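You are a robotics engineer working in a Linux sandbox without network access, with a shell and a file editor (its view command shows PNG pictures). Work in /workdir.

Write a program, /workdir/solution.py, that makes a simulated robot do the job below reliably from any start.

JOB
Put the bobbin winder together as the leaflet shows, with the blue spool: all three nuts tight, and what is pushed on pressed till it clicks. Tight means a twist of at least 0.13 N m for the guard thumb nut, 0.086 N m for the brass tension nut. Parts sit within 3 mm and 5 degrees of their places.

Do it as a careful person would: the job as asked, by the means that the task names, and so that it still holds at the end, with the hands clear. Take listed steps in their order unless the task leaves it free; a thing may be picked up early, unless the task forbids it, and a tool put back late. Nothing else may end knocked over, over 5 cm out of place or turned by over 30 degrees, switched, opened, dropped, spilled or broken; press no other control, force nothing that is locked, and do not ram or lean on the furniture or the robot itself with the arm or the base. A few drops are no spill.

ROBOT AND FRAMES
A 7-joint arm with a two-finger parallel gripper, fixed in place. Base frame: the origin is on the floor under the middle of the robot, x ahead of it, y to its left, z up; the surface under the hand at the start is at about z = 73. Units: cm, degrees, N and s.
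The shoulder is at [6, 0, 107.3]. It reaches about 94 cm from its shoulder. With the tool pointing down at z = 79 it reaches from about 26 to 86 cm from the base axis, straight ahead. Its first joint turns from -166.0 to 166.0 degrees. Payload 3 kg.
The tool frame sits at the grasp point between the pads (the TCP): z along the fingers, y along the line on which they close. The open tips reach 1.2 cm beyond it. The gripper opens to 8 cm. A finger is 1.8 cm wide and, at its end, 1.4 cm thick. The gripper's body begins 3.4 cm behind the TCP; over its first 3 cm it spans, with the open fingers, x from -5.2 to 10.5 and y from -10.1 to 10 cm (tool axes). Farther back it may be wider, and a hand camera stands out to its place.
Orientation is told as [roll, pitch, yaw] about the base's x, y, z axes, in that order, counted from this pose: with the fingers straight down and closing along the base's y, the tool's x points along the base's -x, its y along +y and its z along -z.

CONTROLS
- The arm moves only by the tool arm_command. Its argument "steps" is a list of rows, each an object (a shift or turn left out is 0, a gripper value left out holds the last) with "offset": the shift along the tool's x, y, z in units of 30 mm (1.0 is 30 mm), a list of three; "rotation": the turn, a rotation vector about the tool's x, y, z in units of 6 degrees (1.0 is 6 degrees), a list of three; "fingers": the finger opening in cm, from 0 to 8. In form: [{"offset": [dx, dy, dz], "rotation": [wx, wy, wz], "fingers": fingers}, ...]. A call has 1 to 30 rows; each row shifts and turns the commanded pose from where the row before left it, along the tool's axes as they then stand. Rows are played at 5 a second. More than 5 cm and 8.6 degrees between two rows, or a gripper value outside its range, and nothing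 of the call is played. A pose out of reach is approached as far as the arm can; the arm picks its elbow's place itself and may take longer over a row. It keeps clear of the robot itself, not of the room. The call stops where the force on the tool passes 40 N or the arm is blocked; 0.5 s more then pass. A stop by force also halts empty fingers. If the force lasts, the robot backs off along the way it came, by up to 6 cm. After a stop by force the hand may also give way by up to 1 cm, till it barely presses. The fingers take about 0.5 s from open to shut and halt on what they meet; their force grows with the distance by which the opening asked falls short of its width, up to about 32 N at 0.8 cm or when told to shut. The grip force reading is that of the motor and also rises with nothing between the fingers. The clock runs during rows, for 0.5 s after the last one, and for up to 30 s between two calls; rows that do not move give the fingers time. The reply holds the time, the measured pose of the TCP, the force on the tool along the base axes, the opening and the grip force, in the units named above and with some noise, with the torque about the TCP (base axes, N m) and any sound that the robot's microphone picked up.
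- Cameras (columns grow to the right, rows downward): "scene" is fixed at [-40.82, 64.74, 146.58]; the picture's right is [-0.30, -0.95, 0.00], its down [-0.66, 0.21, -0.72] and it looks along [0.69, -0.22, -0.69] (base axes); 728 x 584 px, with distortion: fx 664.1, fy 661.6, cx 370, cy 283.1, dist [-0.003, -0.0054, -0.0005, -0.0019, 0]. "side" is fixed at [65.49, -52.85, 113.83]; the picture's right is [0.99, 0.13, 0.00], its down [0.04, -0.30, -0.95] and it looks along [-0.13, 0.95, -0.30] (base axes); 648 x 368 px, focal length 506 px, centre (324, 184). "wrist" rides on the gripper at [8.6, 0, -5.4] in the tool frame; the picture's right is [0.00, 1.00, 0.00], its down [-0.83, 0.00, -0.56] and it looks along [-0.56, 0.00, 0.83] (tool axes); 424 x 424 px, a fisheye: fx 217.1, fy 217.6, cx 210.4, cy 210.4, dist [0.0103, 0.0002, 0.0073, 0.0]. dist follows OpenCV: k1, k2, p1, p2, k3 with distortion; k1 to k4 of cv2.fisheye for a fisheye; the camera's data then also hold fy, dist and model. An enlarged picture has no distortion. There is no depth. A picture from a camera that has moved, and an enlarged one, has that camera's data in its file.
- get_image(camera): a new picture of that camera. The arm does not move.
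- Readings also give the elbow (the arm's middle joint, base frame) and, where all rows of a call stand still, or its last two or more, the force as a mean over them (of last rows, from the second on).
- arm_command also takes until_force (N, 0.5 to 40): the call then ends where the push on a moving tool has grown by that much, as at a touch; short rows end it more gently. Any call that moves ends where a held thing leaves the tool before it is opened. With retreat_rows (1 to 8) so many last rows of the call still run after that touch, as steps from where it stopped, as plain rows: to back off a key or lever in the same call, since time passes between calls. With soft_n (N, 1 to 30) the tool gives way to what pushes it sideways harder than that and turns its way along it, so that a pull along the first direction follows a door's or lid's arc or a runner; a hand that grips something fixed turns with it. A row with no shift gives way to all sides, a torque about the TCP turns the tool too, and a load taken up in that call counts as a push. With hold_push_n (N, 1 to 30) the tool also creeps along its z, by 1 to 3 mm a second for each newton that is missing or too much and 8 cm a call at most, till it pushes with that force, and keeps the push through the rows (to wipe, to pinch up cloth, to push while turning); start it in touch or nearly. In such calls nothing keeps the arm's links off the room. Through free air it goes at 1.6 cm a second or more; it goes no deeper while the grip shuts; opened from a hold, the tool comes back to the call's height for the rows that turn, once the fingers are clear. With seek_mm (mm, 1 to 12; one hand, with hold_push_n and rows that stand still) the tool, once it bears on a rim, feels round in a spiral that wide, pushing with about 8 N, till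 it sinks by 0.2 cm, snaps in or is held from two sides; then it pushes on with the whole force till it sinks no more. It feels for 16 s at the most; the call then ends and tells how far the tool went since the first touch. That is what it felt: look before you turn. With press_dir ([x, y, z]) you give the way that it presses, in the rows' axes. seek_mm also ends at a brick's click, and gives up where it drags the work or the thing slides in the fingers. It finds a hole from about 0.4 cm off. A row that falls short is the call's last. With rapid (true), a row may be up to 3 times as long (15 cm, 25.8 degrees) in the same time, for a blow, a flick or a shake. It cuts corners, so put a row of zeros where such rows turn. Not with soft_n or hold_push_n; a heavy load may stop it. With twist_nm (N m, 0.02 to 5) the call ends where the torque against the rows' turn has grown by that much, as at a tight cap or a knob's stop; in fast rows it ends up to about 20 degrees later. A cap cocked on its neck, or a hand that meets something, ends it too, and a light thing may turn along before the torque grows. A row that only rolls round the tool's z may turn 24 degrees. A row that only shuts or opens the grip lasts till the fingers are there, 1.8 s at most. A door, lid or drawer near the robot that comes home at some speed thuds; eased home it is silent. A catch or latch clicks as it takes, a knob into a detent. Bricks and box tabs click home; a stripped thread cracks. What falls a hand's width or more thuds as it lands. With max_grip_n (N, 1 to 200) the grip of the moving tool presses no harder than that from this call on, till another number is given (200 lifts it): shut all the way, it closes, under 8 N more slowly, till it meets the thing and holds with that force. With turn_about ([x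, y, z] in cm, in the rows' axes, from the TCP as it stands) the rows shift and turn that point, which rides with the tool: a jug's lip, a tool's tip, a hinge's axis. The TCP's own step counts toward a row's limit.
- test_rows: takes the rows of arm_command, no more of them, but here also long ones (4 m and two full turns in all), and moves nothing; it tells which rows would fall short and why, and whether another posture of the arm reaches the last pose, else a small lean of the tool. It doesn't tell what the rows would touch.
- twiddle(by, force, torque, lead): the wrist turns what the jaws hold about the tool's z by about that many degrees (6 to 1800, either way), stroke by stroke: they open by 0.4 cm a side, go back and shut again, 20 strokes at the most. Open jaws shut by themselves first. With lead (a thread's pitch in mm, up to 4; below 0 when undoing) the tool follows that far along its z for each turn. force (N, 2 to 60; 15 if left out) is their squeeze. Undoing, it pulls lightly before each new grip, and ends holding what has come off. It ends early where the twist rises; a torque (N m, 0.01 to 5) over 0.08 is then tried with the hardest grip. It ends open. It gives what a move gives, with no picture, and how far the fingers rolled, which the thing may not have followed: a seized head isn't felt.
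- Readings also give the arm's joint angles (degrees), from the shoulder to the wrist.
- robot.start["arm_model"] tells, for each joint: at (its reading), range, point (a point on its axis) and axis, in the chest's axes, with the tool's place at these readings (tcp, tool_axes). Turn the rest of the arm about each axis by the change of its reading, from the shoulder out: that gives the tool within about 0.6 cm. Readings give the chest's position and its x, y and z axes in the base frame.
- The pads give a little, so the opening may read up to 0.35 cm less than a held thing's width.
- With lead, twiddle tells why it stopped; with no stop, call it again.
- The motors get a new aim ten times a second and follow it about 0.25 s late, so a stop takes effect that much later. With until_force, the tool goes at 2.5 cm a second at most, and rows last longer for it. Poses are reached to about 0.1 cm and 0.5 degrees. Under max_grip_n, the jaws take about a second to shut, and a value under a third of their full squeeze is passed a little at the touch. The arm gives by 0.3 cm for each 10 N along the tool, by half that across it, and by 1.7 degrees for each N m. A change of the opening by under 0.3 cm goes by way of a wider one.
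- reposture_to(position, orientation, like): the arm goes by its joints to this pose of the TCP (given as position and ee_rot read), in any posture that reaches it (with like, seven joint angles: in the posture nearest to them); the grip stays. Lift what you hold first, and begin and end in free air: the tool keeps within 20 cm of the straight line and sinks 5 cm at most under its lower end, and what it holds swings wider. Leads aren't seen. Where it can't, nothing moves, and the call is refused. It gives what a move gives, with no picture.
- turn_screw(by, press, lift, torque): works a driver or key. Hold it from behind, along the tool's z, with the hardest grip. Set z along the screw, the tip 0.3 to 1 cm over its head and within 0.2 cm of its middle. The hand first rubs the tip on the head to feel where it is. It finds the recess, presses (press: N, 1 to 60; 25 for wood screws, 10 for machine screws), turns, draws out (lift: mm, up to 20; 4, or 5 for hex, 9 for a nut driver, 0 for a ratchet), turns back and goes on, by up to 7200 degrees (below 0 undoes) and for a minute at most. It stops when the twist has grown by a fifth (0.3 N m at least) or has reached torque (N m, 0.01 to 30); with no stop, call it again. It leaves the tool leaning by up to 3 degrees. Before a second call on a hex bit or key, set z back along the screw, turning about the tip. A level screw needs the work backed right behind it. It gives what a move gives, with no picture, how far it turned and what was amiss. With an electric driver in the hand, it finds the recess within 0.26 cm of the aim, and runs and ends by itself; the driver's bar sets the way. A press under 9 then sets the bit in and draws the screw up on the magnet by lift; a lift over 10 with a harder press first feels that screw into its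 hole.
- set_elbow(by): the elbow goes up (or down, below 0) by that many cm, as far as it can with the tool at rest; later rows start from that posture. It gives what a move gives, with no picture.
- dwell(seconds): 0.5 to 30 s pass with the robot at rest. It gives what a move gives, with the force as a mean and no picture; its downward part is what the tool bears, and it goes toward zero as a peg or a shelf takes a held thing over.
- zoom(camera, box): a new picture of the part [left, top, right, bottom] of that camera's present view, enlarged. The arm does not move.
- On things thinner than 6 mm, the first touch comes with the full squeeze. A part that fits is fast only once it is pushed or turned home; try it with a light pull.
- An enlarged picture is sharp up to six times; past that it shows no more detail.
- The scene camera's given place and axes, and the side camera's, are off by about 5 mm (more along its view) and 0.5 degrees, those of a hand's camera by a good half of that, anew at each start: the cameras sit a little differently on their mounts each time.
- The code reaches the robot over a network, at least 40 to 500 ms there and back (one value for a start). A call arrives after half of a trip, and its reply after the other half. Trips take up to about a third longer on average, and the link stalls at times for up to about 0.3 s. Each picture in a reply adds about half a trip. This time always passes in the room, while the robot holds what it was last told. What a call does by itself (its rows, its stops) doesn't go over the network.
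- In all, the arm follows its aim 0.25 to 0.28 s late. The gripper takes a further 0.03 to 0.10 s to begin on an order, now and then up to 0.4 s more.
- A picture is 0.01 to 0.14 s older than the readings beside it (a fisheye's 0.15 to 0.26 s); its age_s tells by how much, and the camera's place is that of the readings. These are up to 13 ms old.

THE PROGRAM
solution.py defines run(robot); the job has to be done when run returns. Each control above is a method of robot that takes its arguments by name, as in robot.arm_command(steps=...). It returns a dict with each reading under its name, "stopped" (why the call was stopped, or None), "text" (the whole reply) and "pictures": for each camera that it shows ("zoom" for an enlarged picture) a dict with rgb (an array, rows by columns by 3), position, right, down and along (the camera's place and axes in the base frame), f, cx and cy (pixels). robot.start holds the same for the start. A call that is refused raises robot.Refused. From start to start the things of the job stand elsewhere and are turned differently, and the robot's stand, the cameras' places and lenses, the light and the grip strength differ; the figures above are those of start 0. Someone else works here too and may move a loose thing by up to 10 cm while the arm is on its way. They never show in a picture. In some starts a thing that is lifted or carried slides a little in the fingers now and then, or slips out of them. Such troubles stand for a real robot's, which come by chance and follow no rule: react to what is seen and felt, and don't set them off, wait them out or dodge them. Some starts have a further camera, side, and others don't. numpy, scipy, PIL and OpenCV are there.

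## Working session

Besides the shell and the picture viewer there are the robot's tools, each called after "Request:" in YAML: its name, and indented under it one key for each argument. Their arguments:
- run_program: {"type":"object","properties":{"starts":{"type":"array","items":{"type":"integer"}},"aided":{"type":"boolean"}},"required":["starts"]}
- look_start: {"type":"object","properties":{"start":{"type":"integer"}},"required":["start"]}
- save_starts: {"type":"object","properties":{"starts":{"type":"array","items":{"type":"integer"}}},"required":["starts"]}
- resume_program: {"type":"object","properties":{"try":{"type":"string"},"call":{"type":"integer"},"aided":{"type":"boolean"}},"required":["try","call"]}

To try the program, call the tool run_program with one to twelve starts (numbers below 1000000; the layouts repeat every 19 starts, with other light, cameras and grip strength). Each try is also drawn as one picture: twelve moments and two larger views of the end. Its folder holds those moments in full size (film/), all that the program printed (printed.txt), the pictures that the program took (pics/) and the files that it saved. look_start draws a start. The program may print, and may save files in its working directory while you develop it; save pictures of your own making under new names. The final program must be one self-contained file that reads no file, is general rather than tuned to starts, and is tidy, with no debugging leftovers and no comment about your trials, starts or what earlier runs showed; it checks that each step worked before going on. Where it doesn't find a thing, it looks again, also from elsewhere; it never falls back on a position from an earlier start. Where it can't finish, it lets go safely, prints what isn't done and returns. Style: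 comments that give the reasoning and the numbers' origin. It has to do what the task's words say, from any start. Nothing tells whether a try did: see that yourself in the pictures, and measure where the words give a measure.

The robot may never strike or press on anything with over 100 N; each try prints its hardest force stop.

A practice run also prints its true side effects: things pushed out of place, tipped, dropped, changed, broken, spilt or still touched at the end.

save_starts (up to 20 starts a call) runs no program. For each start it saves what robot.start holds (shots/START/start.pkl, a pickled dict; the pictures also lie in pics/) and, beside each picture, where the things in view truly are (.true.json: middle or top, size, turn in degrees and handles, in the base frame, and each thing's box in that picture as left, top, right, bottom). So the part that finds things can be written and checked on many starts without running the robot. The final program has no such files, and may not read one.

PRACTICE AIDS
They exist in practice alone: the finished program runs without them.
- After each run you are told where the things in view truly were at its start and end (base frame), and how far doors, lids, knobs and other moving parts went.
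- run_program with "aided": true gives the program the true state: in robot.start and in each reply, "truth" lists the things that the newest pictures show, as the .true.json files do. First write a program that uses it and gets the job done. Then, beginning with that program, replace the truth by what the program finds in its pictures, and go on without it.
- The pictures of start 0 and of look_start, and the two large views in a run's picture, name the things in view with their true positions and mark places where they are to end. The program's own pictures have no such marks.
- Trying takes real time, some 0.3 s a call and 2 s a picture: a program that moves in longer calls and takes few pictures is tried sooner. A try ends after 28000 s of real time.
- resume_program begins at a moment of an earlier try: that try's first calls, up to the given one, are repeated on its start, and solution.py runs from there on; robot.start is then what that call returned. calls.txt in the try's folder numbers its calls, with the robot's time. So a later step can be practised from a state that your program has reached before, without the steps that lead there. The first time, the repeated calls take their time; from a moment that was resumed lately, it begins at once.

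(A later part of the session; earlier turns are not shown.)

```bash
cd /workdir; sed -n 60,330p src/k_hands.py
```

```text
        freedom = SETTLING if pose.tilt > 45 and at_rest(kind.shape, pose) else LEANING
        if pose.tilt < 2.5 and abs(footing - pose.p[2]) < 0.2:
            pose, freedom = standing(flat(pose.p) + Z * footing, pose.yaw), RESTING
            del views[:-1]
        mark, pose = best_fit(views, kind.shape, rivals(kind, pose), freedom, 0.3)
        # Only from so near does a collar, bore or eye tell the ends apart.
        if not (kind.reversible or kind.shape is GUARD or kind.shape in SPIGOTS and pose.tilt < 45):
            other_way = best_fit(views, kind.shape, rivals(kind, flipped(kind.shape, pose)), freedom, 0.3)
            if other_way[0] > mark + 0.1:       # the right end up gains about 0.2
                mark, pose = other_way
        log('MEASURE', kind.name, desc(pose), 'moved', pose.p - thing.pose.p, mark)
        if mark < SEEN:
            del views[:-1]
            found = recognise([Evidence(views[0], room, [thing])], room, [kind], thing.middle)
            mark, pose = found.get(kind, (0.0, None))
            log('RECOGNISE', mark, pose and desc(pose))
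            if mark < LIKELY:
                thing.lost = True
                raise Stuck(f'the {kind.name} is not where it was')
        thing.seen(pose)

    def pick(self, thing, move):
        """Comes down on a part in two stages, looking at each, since it may have been moved meanwhile."""
        arm, room, grip, views = self.arm, self.room, move.grip, []
        thing.pose = move.pose
        _, tool, opening = take(room, thing, grip)
        self.go(tool.shifted(Z * 10), opening, rest=4)
        for next_height, rest in ((4.5, 4), (1.5, 1)):
            TAG[0] = 'pick'
            views.append(self.look(thing.middle, thing.shape.size + 1.0, [thing]))
            self.measure(thing, views)
            taken = take(room, thing, grip, HAND_ROOM / 2)     # or a tight fit would come and go with the noise
            if (taken is None or thing.pose.axis @ move.pose.axis < 0 or norm(taken[1].p - tool.p) > 1.5
                    or norm(turn_vector(taken[1].R @ tool.R.T)) > 15):
                raise Stuck(f'the {thing.kind.name} lies otherwise than it seemed to')
            _, tool, opening = taken
            arm.line(tool.shifted(Z * (arm.aim.p[2] - tool.p[2])), fingers=opening)
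            self.ease(tool.shifted(Z * next_height), 1.5, rest=rest)
        self.ease(tool, 0.5, rest=1)
        if pad_cover(thing, grip, tool) < 0.36:     # a thin part on the ground: feel for the ground
            if arm.line(tool.shifted(-Z * 0.35), 0.05, until_force=2.0):
                arm.line(arm.aim.shifted(Z * 0.08))
        before = arm.tool
        arm.shut()
        width = bare_grip(thing, grip)[1]
        log('GRIP', thing.kind.name, arm.gap, width, arm.reading['grip_force'], 'miss', before.p - tool.p, arm.tool.p - before.p)
        # The pads give by up to 0.35 cm, and a skewed part turns between them.
        if not (0.15 if grip.skew else max(0.15, width - 0.55)) < arm.gap < width + 0.3:
            arm.follow([], opening, rest=2)
            thing.lost = True
            raise Stuck(f'the fingers missed the {thing.kind.name}')
        thing.pose, thing.width = gripped(thing, grip, before), width
        room.loose.remove(thing)
        self.held, self.firm_gap, thing.fast = thing, arm.gap, False
        self.ease(arm.aim.shifted(Z * 3.0), force=15.0)
        if arm.reading['ft_force'][2] < -2.8:       # no part weighs more than the readings scatter, by 0.6 N
            self.lower(before)
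            thing.lost = True
            raise Stuck(f'more than the {thing.kind.name} came up')

    def see_hold(self, wary=True):
        """Measures how the part sits in the fingers. It may have slid or swung between the pads."""
        arm, thing = self.arm, self.held
        shape, prior = thing.shape, arm.tool * thing.pose
        TAG[0] = 'hold'
        view = self.look(prior(shape.middle), shape.size + 0.6, [thing])
        line, pivot = arm.tool.R[:, 1], prior(Z * thing.kind.pivot)
        starts = spins(thing.kind, prior)
        starts += [prior.shifted(-Z * by) for by in (0.3, 0.6, 1.0, 1.5, -0.3)]
        starts += [prior.shifted(unit(cross(line, prior.axis)) * by) for by in (-0.3, 0.3)]
        starts += [prior.turned(line * by, pivot) for by in (-20, -10, 10, 20)]
        mark, pose = best_fit([view], shape, starts, FREE, 0.2, 0.005 * wary)
        hold = arm.tool.inverse() * pose
        log('HOLD', thing.kind.name, hold(shape.middle) - thing.pose(shape.middle), turn_vector(swing(thing.pose.axis, hold.axis)), mark)
        if mark < SEEN:
            raise Stuck(f'the {thing.kind.name} is not in the fingers as it should be')
        # One picture tells distance and tilt only about as well as they were known before. A fit to an inner
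        # ring of polished steel seems much farther, so a wary look drops what no slide downward accounts for.
        middle, ray = pose(shape.middle), unit(pose(shape.middle) - view.camera.p)
        ways = np.vstack([np.column_stack([ray, -Z]), np.diag([0.1, 0.25])])
        farther = np.linalg.lstsq(ways, [*middle - prior(shape.middle), 0, 0], rcond=None)[0][0]
        tipped = turn_vector(swing(prior.axis, pose.axis))
        if norm(tipped) < 4.0:
            pose = pose.turned(-tipped / 2, middle)
        thing.pose = arm.tool.inverse() * pose.shifted(-ray * farther * (0.5 if abs(farther) < 0.25 else wary))

    def see_guide(self, place):
        """Corrects a place by a picture of its pin or hole. Says whether that was to be seen."""
        shape, guide = place.guide
        TAG[0] = 'guide'
        view = self.look(place.pose(Z * (place.depth - 0.5)), 7.0 if self.held.kind.symmetry == 1 else 2.5, [BODY])
        view.blockers = [blocker for blocker in view.blockers if blocker[0] is not shape]
        seen = fit([view], shape, guide, (0.3, 0.3, 1e-4, 1e-3, 1e-3, 1e-3), 0.4 if shape is SOCKET else 0.15)
        mark, count = agreement([view], shape, seen)
        log('GUIDE', seen.p - guide.p, mark, count)
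        if count < 20 or mark < LIKELY:
            return False
        place.move(Pose(seen.p - guide.p))
        return True

    def placing(self, place, above):
        """The yaw of the best way to put the held part at a place that the arm reaches `above` it too."""
        for yaw, tool in placings(self.room, self.held, self.held.pose, place):
            legs = self.route(tool.shifted(Z * above))
            if legs and self.arm.reaches([*sum(legs, []), tool]):
                return yaw
        raise Stuck(f'the {self.held.kind.name} cannot be brought to its place as it is held')

    def tool_for(self, place, yaw):
        return place.turned(self.held, yaw) * self.held.pose.inverse()

    def line_up(self, place, wary):
        """Brings the held part to just over its pin or hole. Both are measured from one stance, so what
        is left of the camera's error cancels. Returns the part's pose when home."""
        arm, room, thing = self.arm, self.room, self.held
        # The camera looks past the part's edge at about 50 degrees.
        low = place.depth + 1.0 + 0.8 * min(thing.shape.radius, 2.5)
        high = max(low, room.ceiling + 1.5 - thing.shape.lowest(place.pose))

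        def approach():
            yaw = self.placing(place, high)
            self.go(self.tool_for(place, yaw).shifted(Z * high), rest=4)
            return yaw, place.body is None or self.see_body(place.pose.p)

        yaw, stands = approach()
        if not stands:
            self.locate_body()
            place.follow(room.body)
            yaw, stands = approach()
        if place.body is not None:
            place.follow(room.body)
        self.ease(self.tool_for(place, yaw).shifted(Z * low), 1.5, rest=4)
        if not self.see_guide(place) and not stands:
            raise Stuck('the winder is not to be seen')
        self.see_hold(wary)
        # The part's turn about itself is only known now, and a swung part needs the hand elsewhere.
        tools = dict(placings(room, thing, thing.pose, place))
        yaw = min(tools, key=lambda yaw: norm(turn_vector(tools[yaw].R @ arm.tool.R.T)), default=None)
        if yaw is None or norm(turn_vector(tools[yaw].R @ arm.tool.R.T)) > 25:
            raise Stuck(f'the {thing.kind.name} sits otherwise in the fingers than it should')
        home = place.turned(thing, yaw)
        arm.line(tools[yaw].shifted(home.axis * low))
        for above in (1.0, 0.4, 0.3, 0.2):      # each move scatters anew, so a poor one is made again
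            goal = tools[yaw].shifted(home.axis * (place.depth + above))
            self.ease(goal, rest=2)
            if above < 1.0 and norm(flat(arm.tool.p - goal.p)) < 0.08:
                break
        log('MISS', (arm.tool * thing.pose).p - home(Z * (place.depth + 0.3)))
        return home

    def height(self, home):
        """How far the held part is from home, by the arm's readings."""
        return home.local((self.arm.tool * self.held.pose).p)[2]

    def push(self, home, force, rows=8, **options):
        inward = (-home.axis @ self.arm.tool.R).round(4).tolist()
        self.arm.follow([], rest=rows, hold_push_n=force, press_dir=inward, **options)
        log('PUSH', force, self.held and self.height(home))
        self.check_hold()

    def enter(self, home, depth, caught, end):
        """Slides the held part down to `end` above home, giving way sideways so that the chamfer guides it.
        Says whether it got below the height `caught`."""
        arm = self.arm

        def slide():
            goal = arm.aim.shifted(home.axis * (end - self.height(home)))
            arm.line(goal, 0.1 if depth < 2 else 0.2, until_force=3.0, soft_n=2.0)
            log('SLIDE', self.height(home))
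            return self.height(home) < caught

        if slide():
            return True
        self.push(home, 4.0, soft_n=2.0)
        if self.height(home) > caught:
            self.push(home, 4.0, 2, seek_mm=3.0)
        return self.height(home) < caught and (self.height(home) < end + 1.0 or slide())

    def thread(self, place, caught, end):
        """Gets the held part onto its pin or into its hole; returns its pose when home."""
        for tries_left in (2, 1, 0):
            try:
                home = self.line_up(place, wary=tries_left != 1)
                if self.enter(home, place.depth, caught, end):
                    return home
                self.ease(self.arm.aim.shifted(Z * 2.0), force=15.0)
                raise Stuck(f'the {self.held.kind.name} does not go in')
            except Stuck as why:
                log('THREAD', why)
                if not tries_left or self.slipped():
                    raise

    def set_down(self, place, rough):
        """Puts the held part where the hand can take it anew."""
        arm, thing = self.arm, self.held
        if place.depth:     # let go above the ridge that would snap it in
            home = self.thread(place, place.depth - CHAMFER, 0.45)
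            self.let_go()
            thing.pose = Pose(home(Z * 0.1), swing(thing.pose.axis, Z) @ thing.pose.R)
        else:
            yaw = self.placing(place, 3.0)
            self.go(self.tool_for(place, yaw).shifted(Z * 3.0), rest=4)
            if not rough:
                with contextlib.suppress(Stuck):
                    self.see_hold()
            self.lower(self.tool_for(place, yaw))
            if not rough:
                thing.pose = standing(flat(thing.pose.p) + Z * place.pose.p[2], thing.pose.yaw)
        self.ease(arm.aim.shifted(Z * 4.0), 1.5)

    def lower(self, tool):
        """Goes down to where the held part should touch the ground, on till it does, and lets go."""
        arm, thing = self.arm, self.held
        arm.line(tool.shifted(Z * (arm.aim.p[2] - tool.p[2])))
        if not arm.line(tool.shifted(Z * 0.5), 0.5, until_force=2.5):
            arm.line(tool.shifted(-Z * 1.0), 0.1, until_force=2.5)
        self.check_hold()
        self.let_go()
        thing.lost = False

    def nudge(self, thing):
        """Slides a part that no grip reaches out of its corner."""
        for start, end in nudges(self.room, thing):
            legs = self.route(start.shifted(Z * 8))
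            if legs and self.arm.reaches([*sum(legs, []), start, end]):
                log('NOTE nudge', thing.kind.name, desc(thing.pose), 'from', desc(start), 'by', end.p - start.p)
                self.go(start.shifted(Z * 8), 0.0)
                self.ease(start.shifted(Z * 1.0), force=4.0)
                self.ease(start, 0.2, 4.0)
                self.arm.line(end, 0.4, until_force=5.0)
                self.arm.line(self.arm.aim.shifted(unit(start.p - end.p) * 0.3))
                thing.pose, thing.lost = thing.pose.shifted(end.p - start.p), True
                return self.ease(self.arm.aim.shifted(Z * 5.0), 1.5)

    def lay_down(self):
        """Puts down a part that may sit anyhow in the fingers. The hand is canted, or a disc could stay on its edge."""
        arm, room, thing = self.arm, self.room, self.held
        thing.pose = thing.pose.shifted(Z * thing.shape.size)       # it may hang that much lower
        self.firm_gap, hanging = 0.0, self.bulk()[:, 2].max()
        with supposing(thing, arm.tool * thing.pose):
            spots = open_spots(room, thing)
        for spot, twist, cant in itertools.product(spots, (0, 90, -90), (15, -15)):
            tool = hand_pose(spot + Z * (TIP + 1.0), azimuth(spot) + twist) * Pose((0, 0, 0), turn(X * cant))
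            above = tool.shifted(Z * (hanging + 1.0))
            if room.clearance(tool(np.vstack([HAND, finger_skin(4.0)]))) > 0.1 and self.route(above):
                log('NOTE lay down', thing.kind.name, spot, twist, cant)
                self.go(above)
                arm.line(tool, 0.2, until_force=2.0)
                thing.pose = arm.tool.inverse() * standing(spot, 0.0)
                self.let_go()
                return self.ease(arm.aim.shifted(Z * 6.0), 1.5)

    def put_aside(self):
        """Frees the hand of a part that could not be fitted, on the nearest open spot."""
        arm, room, thing = self.arm, self.room, self.held
        with supposing(thing, arm.tool * thing.pose):
            places = [] if self.slipped() else nearer_rests(room, thing)
        for place in places:
            if self.held and not self.slipped():
                with contextlib.suppress(Stuck):
                    self.set_down(place, True)
        if self.slipped():
            thing.either_way = thing.kind.reversible
        if self.held and not self.dropped():
            with contextlib.suppress(Stuck):
                self.lay_down()
        if self.held:
            self.let_go()
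        thing.lost = True
```

```bash
cd /workdir; grep -h TIGHTEN runs/031*/log.txt | cut -c1-170; for r in "142 596 613" "142 700 719" "140 474 488" "143 190 202"; do set -- $r; echo "== $1"; sed -n "$2,$3p" runs/031_start$1/log.txt | cut -c1-230; done
```

```text
TIGHTEN [0.03, 0.0, 0.04, 0.0, 0.08, 0.04, 0.1, 0.24, 0.29]
TIGHTEN [-0.04, 0.07, 0.03, 0.02, 0.07, 0.19, 0.13, 0.19, 0.24, 0.41]
TIGHTEN [-0.05, -0.03, -0.05, 0.01, 0.03, 0.13, 0.05, 0.12, 0.22, 0.31]
TIGHTEN [0.07, 0.14, 0.15, 0.15, 0.24, 0.23]
TIGHTEN [0.08, 0.12, 0.14, 0.17, 0.21, 0.42]
TIGHTEN [0.05, 0.14, 0.09, 0.19, 0.29]
TIGHTEN [0.01, 0.11, 0.13, 0.14, 0.31, 0.26]
TIGHTEN [0.09, 0.15, 0.2, 0.16, 0.15, 0.22, 0.3]
TIGHTEN [0.1, 0.07, 0.12, 0.12, 0.06, -0.02, -0.12, 0.25, 0.24, 0.38]
TIGHTEN [0.1, 0.04, 0.16, 0.16, 0.17, 0.31]
TIGHTEN [0.01, 0.08, 0.13, 0.01, 0.01, 0.12, 0.17, 0.21, 0.29]
TIGHTEN [0.06, 0.05, -0.04, -0.08, 0.03, 0.03, 0.19, 0.27]
TIGHTEN [0.0, -0.02, 0.0, 0.03, 0.03, 0.08, 0.11, 0.16, 0.2, 0.25]
TIGHTEN [-0.02, 0.02, 0.04, 0.07, 0.1, 0.17, 0.12, 0.22, 0.26, 0.27]
TIGHTEN [-0.03, 0.03, -0.02, 0.05, 0.01, 0.1, 0.14, 0.12, 0.26]
TIGHTEN [0.04, 0.08, 0.09, 0.12, 0.2, 0.3]
TIGHTEN [0.05, 0.01, -0.01, 0.12, 0.08, 0.21, 0.11, 0.01, 0.14, 0.28, 0.35]
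TIGHTEN [0.04, 0.06, 0.12, 0.19, 0.19]
TIGHTEN [0.12, 0.1, 0.11, 0.03, 0.02, -0.02, 0.23, 0.25, 0.33]
TIGHTEN [0.0, 0.07, 0.07, 0.18, 0.12, 0.04, 0.0, 0.22, 0.24, 0.37]
TIGHTEN [0.06, 0.1, 0.2, 0.23]
TIGHTEN [0.0, 0.03, 0.15, -0.03, -0.1, 0.02, 0.22, 0.12, 0.23, 0.35]
TIGHTEN [0.04, 0.04, 0.01, -0.07, 0.02, 0.04, 0.12, 0.12, 0.15, 0.26, 0.43]
TIGHTEN [-0.02, 0.03, 0.1, 0.13, 0.05, -0.08, -0.07, 0.18, 0.2, 0.31]
TIGHTEN [0.06, 0.14, 0.05, 0.06, -0.06, -0.05, 0.09, 0.14, 0.09, 0.12, 0.31, 0.19]
TIGHTEN [0.08, 0.08, 0.04, 0.1, 0.06, 0.28, 0.29]
TIGHTEN [0.09, 0.1, 0.08, 0.13, 0.11, 0.25]
== 142
MOVE tension disc [28.5  53.24 74.7 ] tilt 0.5 yaw -43.2 r 57.8 (0.0, 0.4) (False, np.int64(195), 0, 0, 0, 0) None
   #452 t=775 mv {'steps': 17} f=4.20 [28.66, 52.95, 85.55] [0.0, 0.6, 104.9] F [0.0, 0.4, -0.3] gap 4.23 0.2 ['mean force: [-0.34, -0.26, -0.17]']
   #453 look pick [28.5  53.24 74.9 ] 2.3
MEASURE tension disc [28.47 53.25 74.7 ] tilt 0.0 yaw -43.2 moved [-0.02  0.01 -0.  ] 0.95
   #454 t=776 mv {'steps': 1} f=4.20 [28.42, 53.38, 85.56] [0.0, 0.1, 104.9] F [-0.4, 0.4, -0.6] gap 4.23 0.0 
   #455 t=780 mv {'steps': 8, 'until_force': 6.0}  [28.37, 53.51, 80.1] [0.0, 0.1, 104.9] F [1.0, 0.7, 0.5] gap 4.23 0.1 ['mean force: [-0.02, -0.23, 0.12]']
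   #456 look pick [28.47 53.25 74.9 ] 2.3
MEASURE tension disc [28.48 53.25 74.7 ] tilt 0.0 yaw -43.2 moved [ 0.01 -0.   -0.  ] 0.92
   #457 t=781 mv {'steps': 1} f=4.20 [28.39, 53.3, 80.14] [0.3, -0.3, 105.4] F [0.3, -0.5, -0.3] gap 4.23 0.0 
   #458 t=783 mv {'steps': 4, 'until_force': 6.0}  [28.42, 53.24, 77.06] [0.2, -0.2, 105.3] F [0.3, -0.1, -0.2] gap 4.23 0.2 
   #459 t=784 mv {'steps': 4, 'until_force': 6.0}  [28.45, 53.26, 75.63] [0.2, -0.2, 104.8] F [-0.3, 0.1, 0.0] gap 4.23 0.1 
   #460 t=786 mv {'steps': 2} f=0.00 [28.43, 53.25, 75.64] [0.0, -0.2, 104.7] F [-0.4, 1.4, 0.1] gap 2.34 21.3 ['mean force: [0.19, 0.16, 0.35]']
GRIP tension disc 2.34 2.6 21.3 miss [-0.03  0.01  0.03] [-0.02 -0.01  0.01]
   #461 t=788 mv {'steps': 4, 'until_force': 15.0}  [28.45, 53.36, 78.54] [0.0, -0.2, 104.7] F [0.1, -0.3, -0.2] gap 2.34 21.0 
   #462 test True [48.92 36.93 79.01]
   #463 t=791 mv {'steps': 17}  [49.25, 36.73, 84.43] [0.2, -0.2, 78.8] F [-0.3, 0.2, -0.1] gap 0.0 16.3 ['mean force: [0.92, -2.32, 0.37]', 'stopped in row 13: the held thing left the tool; the commanded pose is now the measured 
THREAD the tension disc slipped out
STUCK the tension disc slipped out
== 142
MOVE tension disc [38.53 49.62 73.06] tilt 0.2 yaw 89.5 r 59.33 (0.0, 0.4) (False, np.int64(225), 0, 0, 0, 0) None
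   #527 t=937 mv {'steps': 18} f=4.20 [38.31, 49.64, 84.5] [0.2, 0.3, 135.0] F [0.5, -0.3, 0.2] gap 4.15 0.0 ['mean force: [-0.2, -0.24, -0.17]']
   #528 look pick [38.53 49.62 73.26] 2.3
MEASURE tension disc [38.51 49.57 73.1 ] tilt 0.0 yaw 89.5 moved [-0.02 -0.05  0.04] 0.92
   #529 t=938 mv {'steps': 1} f=4.20 [38.45, 49.5, 84.52] [-0.1, -0.1, 135.1] F [-0.8, 0.3, -0.3] gap 4.15 0.2 
   #530 t=942 mv {'steps': 8, 'until_force': 6.0}  [38.71, 49.48, 78.84] [-0.1, -0.1, 135.0] F [-0.5, -0.2, -0.4] gap 4.15 0.1 ['mean force: [-0.19, -0.09, -0.03]']
   #531 look pick [38.51 49.57 73.3 ] 2.3
MEASURE tension disc [38.5  49.57 73.1 ] tilt 0.0 yaw 89.5 moved [-0.01  0.01 -0.  ] 0.94
   #532 t=943 mv {'steps': 1} f=4.20 [38.57, 49.57, 78.84] [-0.1, -0.1, 135.0] F [-0.2, -1.2, -0.1] gap 4.15 0.0 
   #533 t=945 mv {'steps': 3, 'until_force': 6.0}  [38.64, 49.63, 76.05] [-0.1, -0.1, 135.1] F [-1.1, 0.3, 0.4] gap 4.15 0.0 
   #534 t=947 mv {'steps': 5, 'until_force': 6.0}  [38.41, 49.54, 74.36] [-0.1, -0.1, 135.1] F [0.0, 0.4, -0.9] gap 4.15 0.0 
   #535 t=948 mv {'steps': 7, 'until_force': 2.0}  [38.37, 49.63, 74.24] [0.2, 0.3, 135.1] F [-0.4, -0.5, 0.6] gap 4.15 0.0 ["stopped in row 6: the force on the tool changed by as much as was asked; the commanded pose now lies on 
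   #536 t=949 mv {'steps': 1}  [38.36, 49.61, 74.36] [0.2, 0.3, 135.0] F [0.5, 0.1, 0.5] gap 4.15 0.0 
   #537 t=950 mv {'steps': 2} f=0.00 [38.36, 49.61, 74.36] [0.2, 0.3, 135.0] F [-0.4, 0.6, 0.2] gap 2.34 20.5 ['mean force: [-0.02, -0.11, -0.08]']
GRIP tension disc 2.34 2.6 20.5 miss [-0.14  0.04 -0.09] [0. 0. 0.]
   #538 t=952 mv {'steps': 4, 'until_force': 15.0}  [38.51, 49.65, 77.43] [0.2, 0.3, 135.0] F [-0.5, -0.9, -1.0] gap 2.34 21.0 
   #539 test True [48.96 37.05 79.34]
   #540 t=954 mv {'steps': 20}  [38.33, 49.36, 84.54] [-0.2, 0.3, 135.1] F [0.3, -0.4, 0.3] gap 0.02 15.0 ['stopped in row 4: the held thing left the tool; the commanded pose is now the measured one']
THREAD the tension disc slipped out
STUCK the tension disc slipped out
== 140
   #365 t=688 mv {'steps': 1} f=2.80 [54.87, 31.77, 85.45] [0.0, -27.5, 32.8] F [0.9, -0.1, -0.4] gap 2.75 0.1 
   #366 t=692 mv {'steps': 8, 'until_force': 6.0}  [54.76, 31.86, 79.83] [0.0, -27.4, 32.8] F [-1.1, 0.5, -0.9] gap 2.75 0.0 ['mean force: [0.09, -0.17, -0.08]']
   #367 look pick [55.   31.96 74.41] 3.41
MEASURE guide post [57.01 33.27 74.4 ] tilt 89.5 yaw -57.2 moved [-0.01 -0.    0.01] 0.62
   #368 t=694 mv {'steps': 1} f=2.80 [54.76, 31.86, 79.83] [0.0, -27.4, 32.8] F [0.4, -0.6, 0.2] gap 2.75 0.0 
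   #369 t=696 mv {'steps': 3, 'until_force': 6.0}  [54.82, 31.86, 76.9] [0.0, -27.9, 32.8] F [-0.3, -0.1, -0.1] gap 2.75 0.1 
   #370 t=697 mv {'steps': 4, 'until_force': 6.0}  [54.78, 31.89, 75.44] [0.0, -27.9, 32.8] F [0.5, -0.5, 0.4] gap 2.75 0.1 
   #371 t=699 mv {'steps': 2} f=0.00 [54.79, 31.89, 75.44] [0.0, -27.4, 32.8] F [0.6, 0.2, -0.2] gap 1.07 41.8 ['mean force: [0.05, 0.03, -0.33]']
GRIP guide post 1.07 1.2 41.8 miss [-0.02  0.04  0.  ] [0.01 0.   0.  ]
   #372 t=700 mv {'steps': 4, 'until_force': 15.0}  [54.85, 31.92, 78.56] [0.0, -27.4, 32.9] F [0.2, 0.0, -0.4] gap 1.07 42.1 
   #373 test True [41.86 35.4  79.89]
   #374 test True [41.86 35.4  85.36]
   #375 t=703 mv {'steps': 30}  [54.98, 31.85, 84.8] [-0.1, -7.1, 33.0] F [0.3, -0.8, -1.7] gap 0.01 32.6 ['stopped in row 10: the held thing left the tool; the commanded pose is now the measured one']
THREAD the guide post slipped out
STUCK the guide post slipped out
== 143
   #143 t=294 mv {'steps': 8, 'until_force': 6.0}  [83.84, 16.94, 79.65] [5.3, -17.3, 80.6] F [0.3, 0.0, -0.2] gap 7.4 0.1 ['mean force: [-0.05, -0.1, 0.16]']
   #144 look pick [83.78 17.   74.47] 8.0
MEASURE wheel guard [83.71 17.04 73.54] tilt 5.3 yaw -97.8 moved [ 0.01 -0.    0.01] 0.95
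   #145 t=295 mv {'steps': 1} f=7.40 [83.87, 16.85, 79.62] [5.1, -16.9, 81.0] F [0.0, 0.9, 0.0] gap 7.4 0.0 
   #146 t=297 mv {'steps': 4, 'until_force': 6.0}  [83.85, 16.85, 76.5] [5.2, -17.0, 80.9] F [0.0, 0.1, -0.6] gap 7.4 0.0 
   #147 t=298 mv {'steps': 4, 'until_force': 6.0}  [83.9, 16.94, 75.1] [5.2, -17.0, 80.9] F [0.2, 0.2, -0.4] gap 7.4 0.0 
   #148 t=299 mv {'steps': 2} f=0.00 [83.91, 16.93, 75.11] [5.1, -17.0, 80.9] F [0.3, 0.1, -0.1] gap 5.76 43.2 ['mean force: [-0.3, 0.04, 0.03]']
GRIP wheel guard 5.76 5.8 43.2 miss [0.08 0.08 0.04] [ 0.01 -0.01  0.01]
   #149 t=302 mv {'steps': 4, 'until_force': 15.0}  [83.84, 16.87, 78.08] [5.1, -17.0, 80.9] F [-1.1, 0.1, -0.2] gap 5.73 42.9 
   #150 test True [42.35 29.55 78.84]
   #151 t=306 mv {'steps': 28}  [48.72, 28.49, 85.96] [-0.2, -0.3, 49.8] F [-1.1, 3.3, 2.0] gap 0.03 30.9 ['stopped in row 19: the held thing left the tool; the commanded pose is now the measured one']
THREAD the wheel guard slipped out
STUCK the wheel guard slipped out
```

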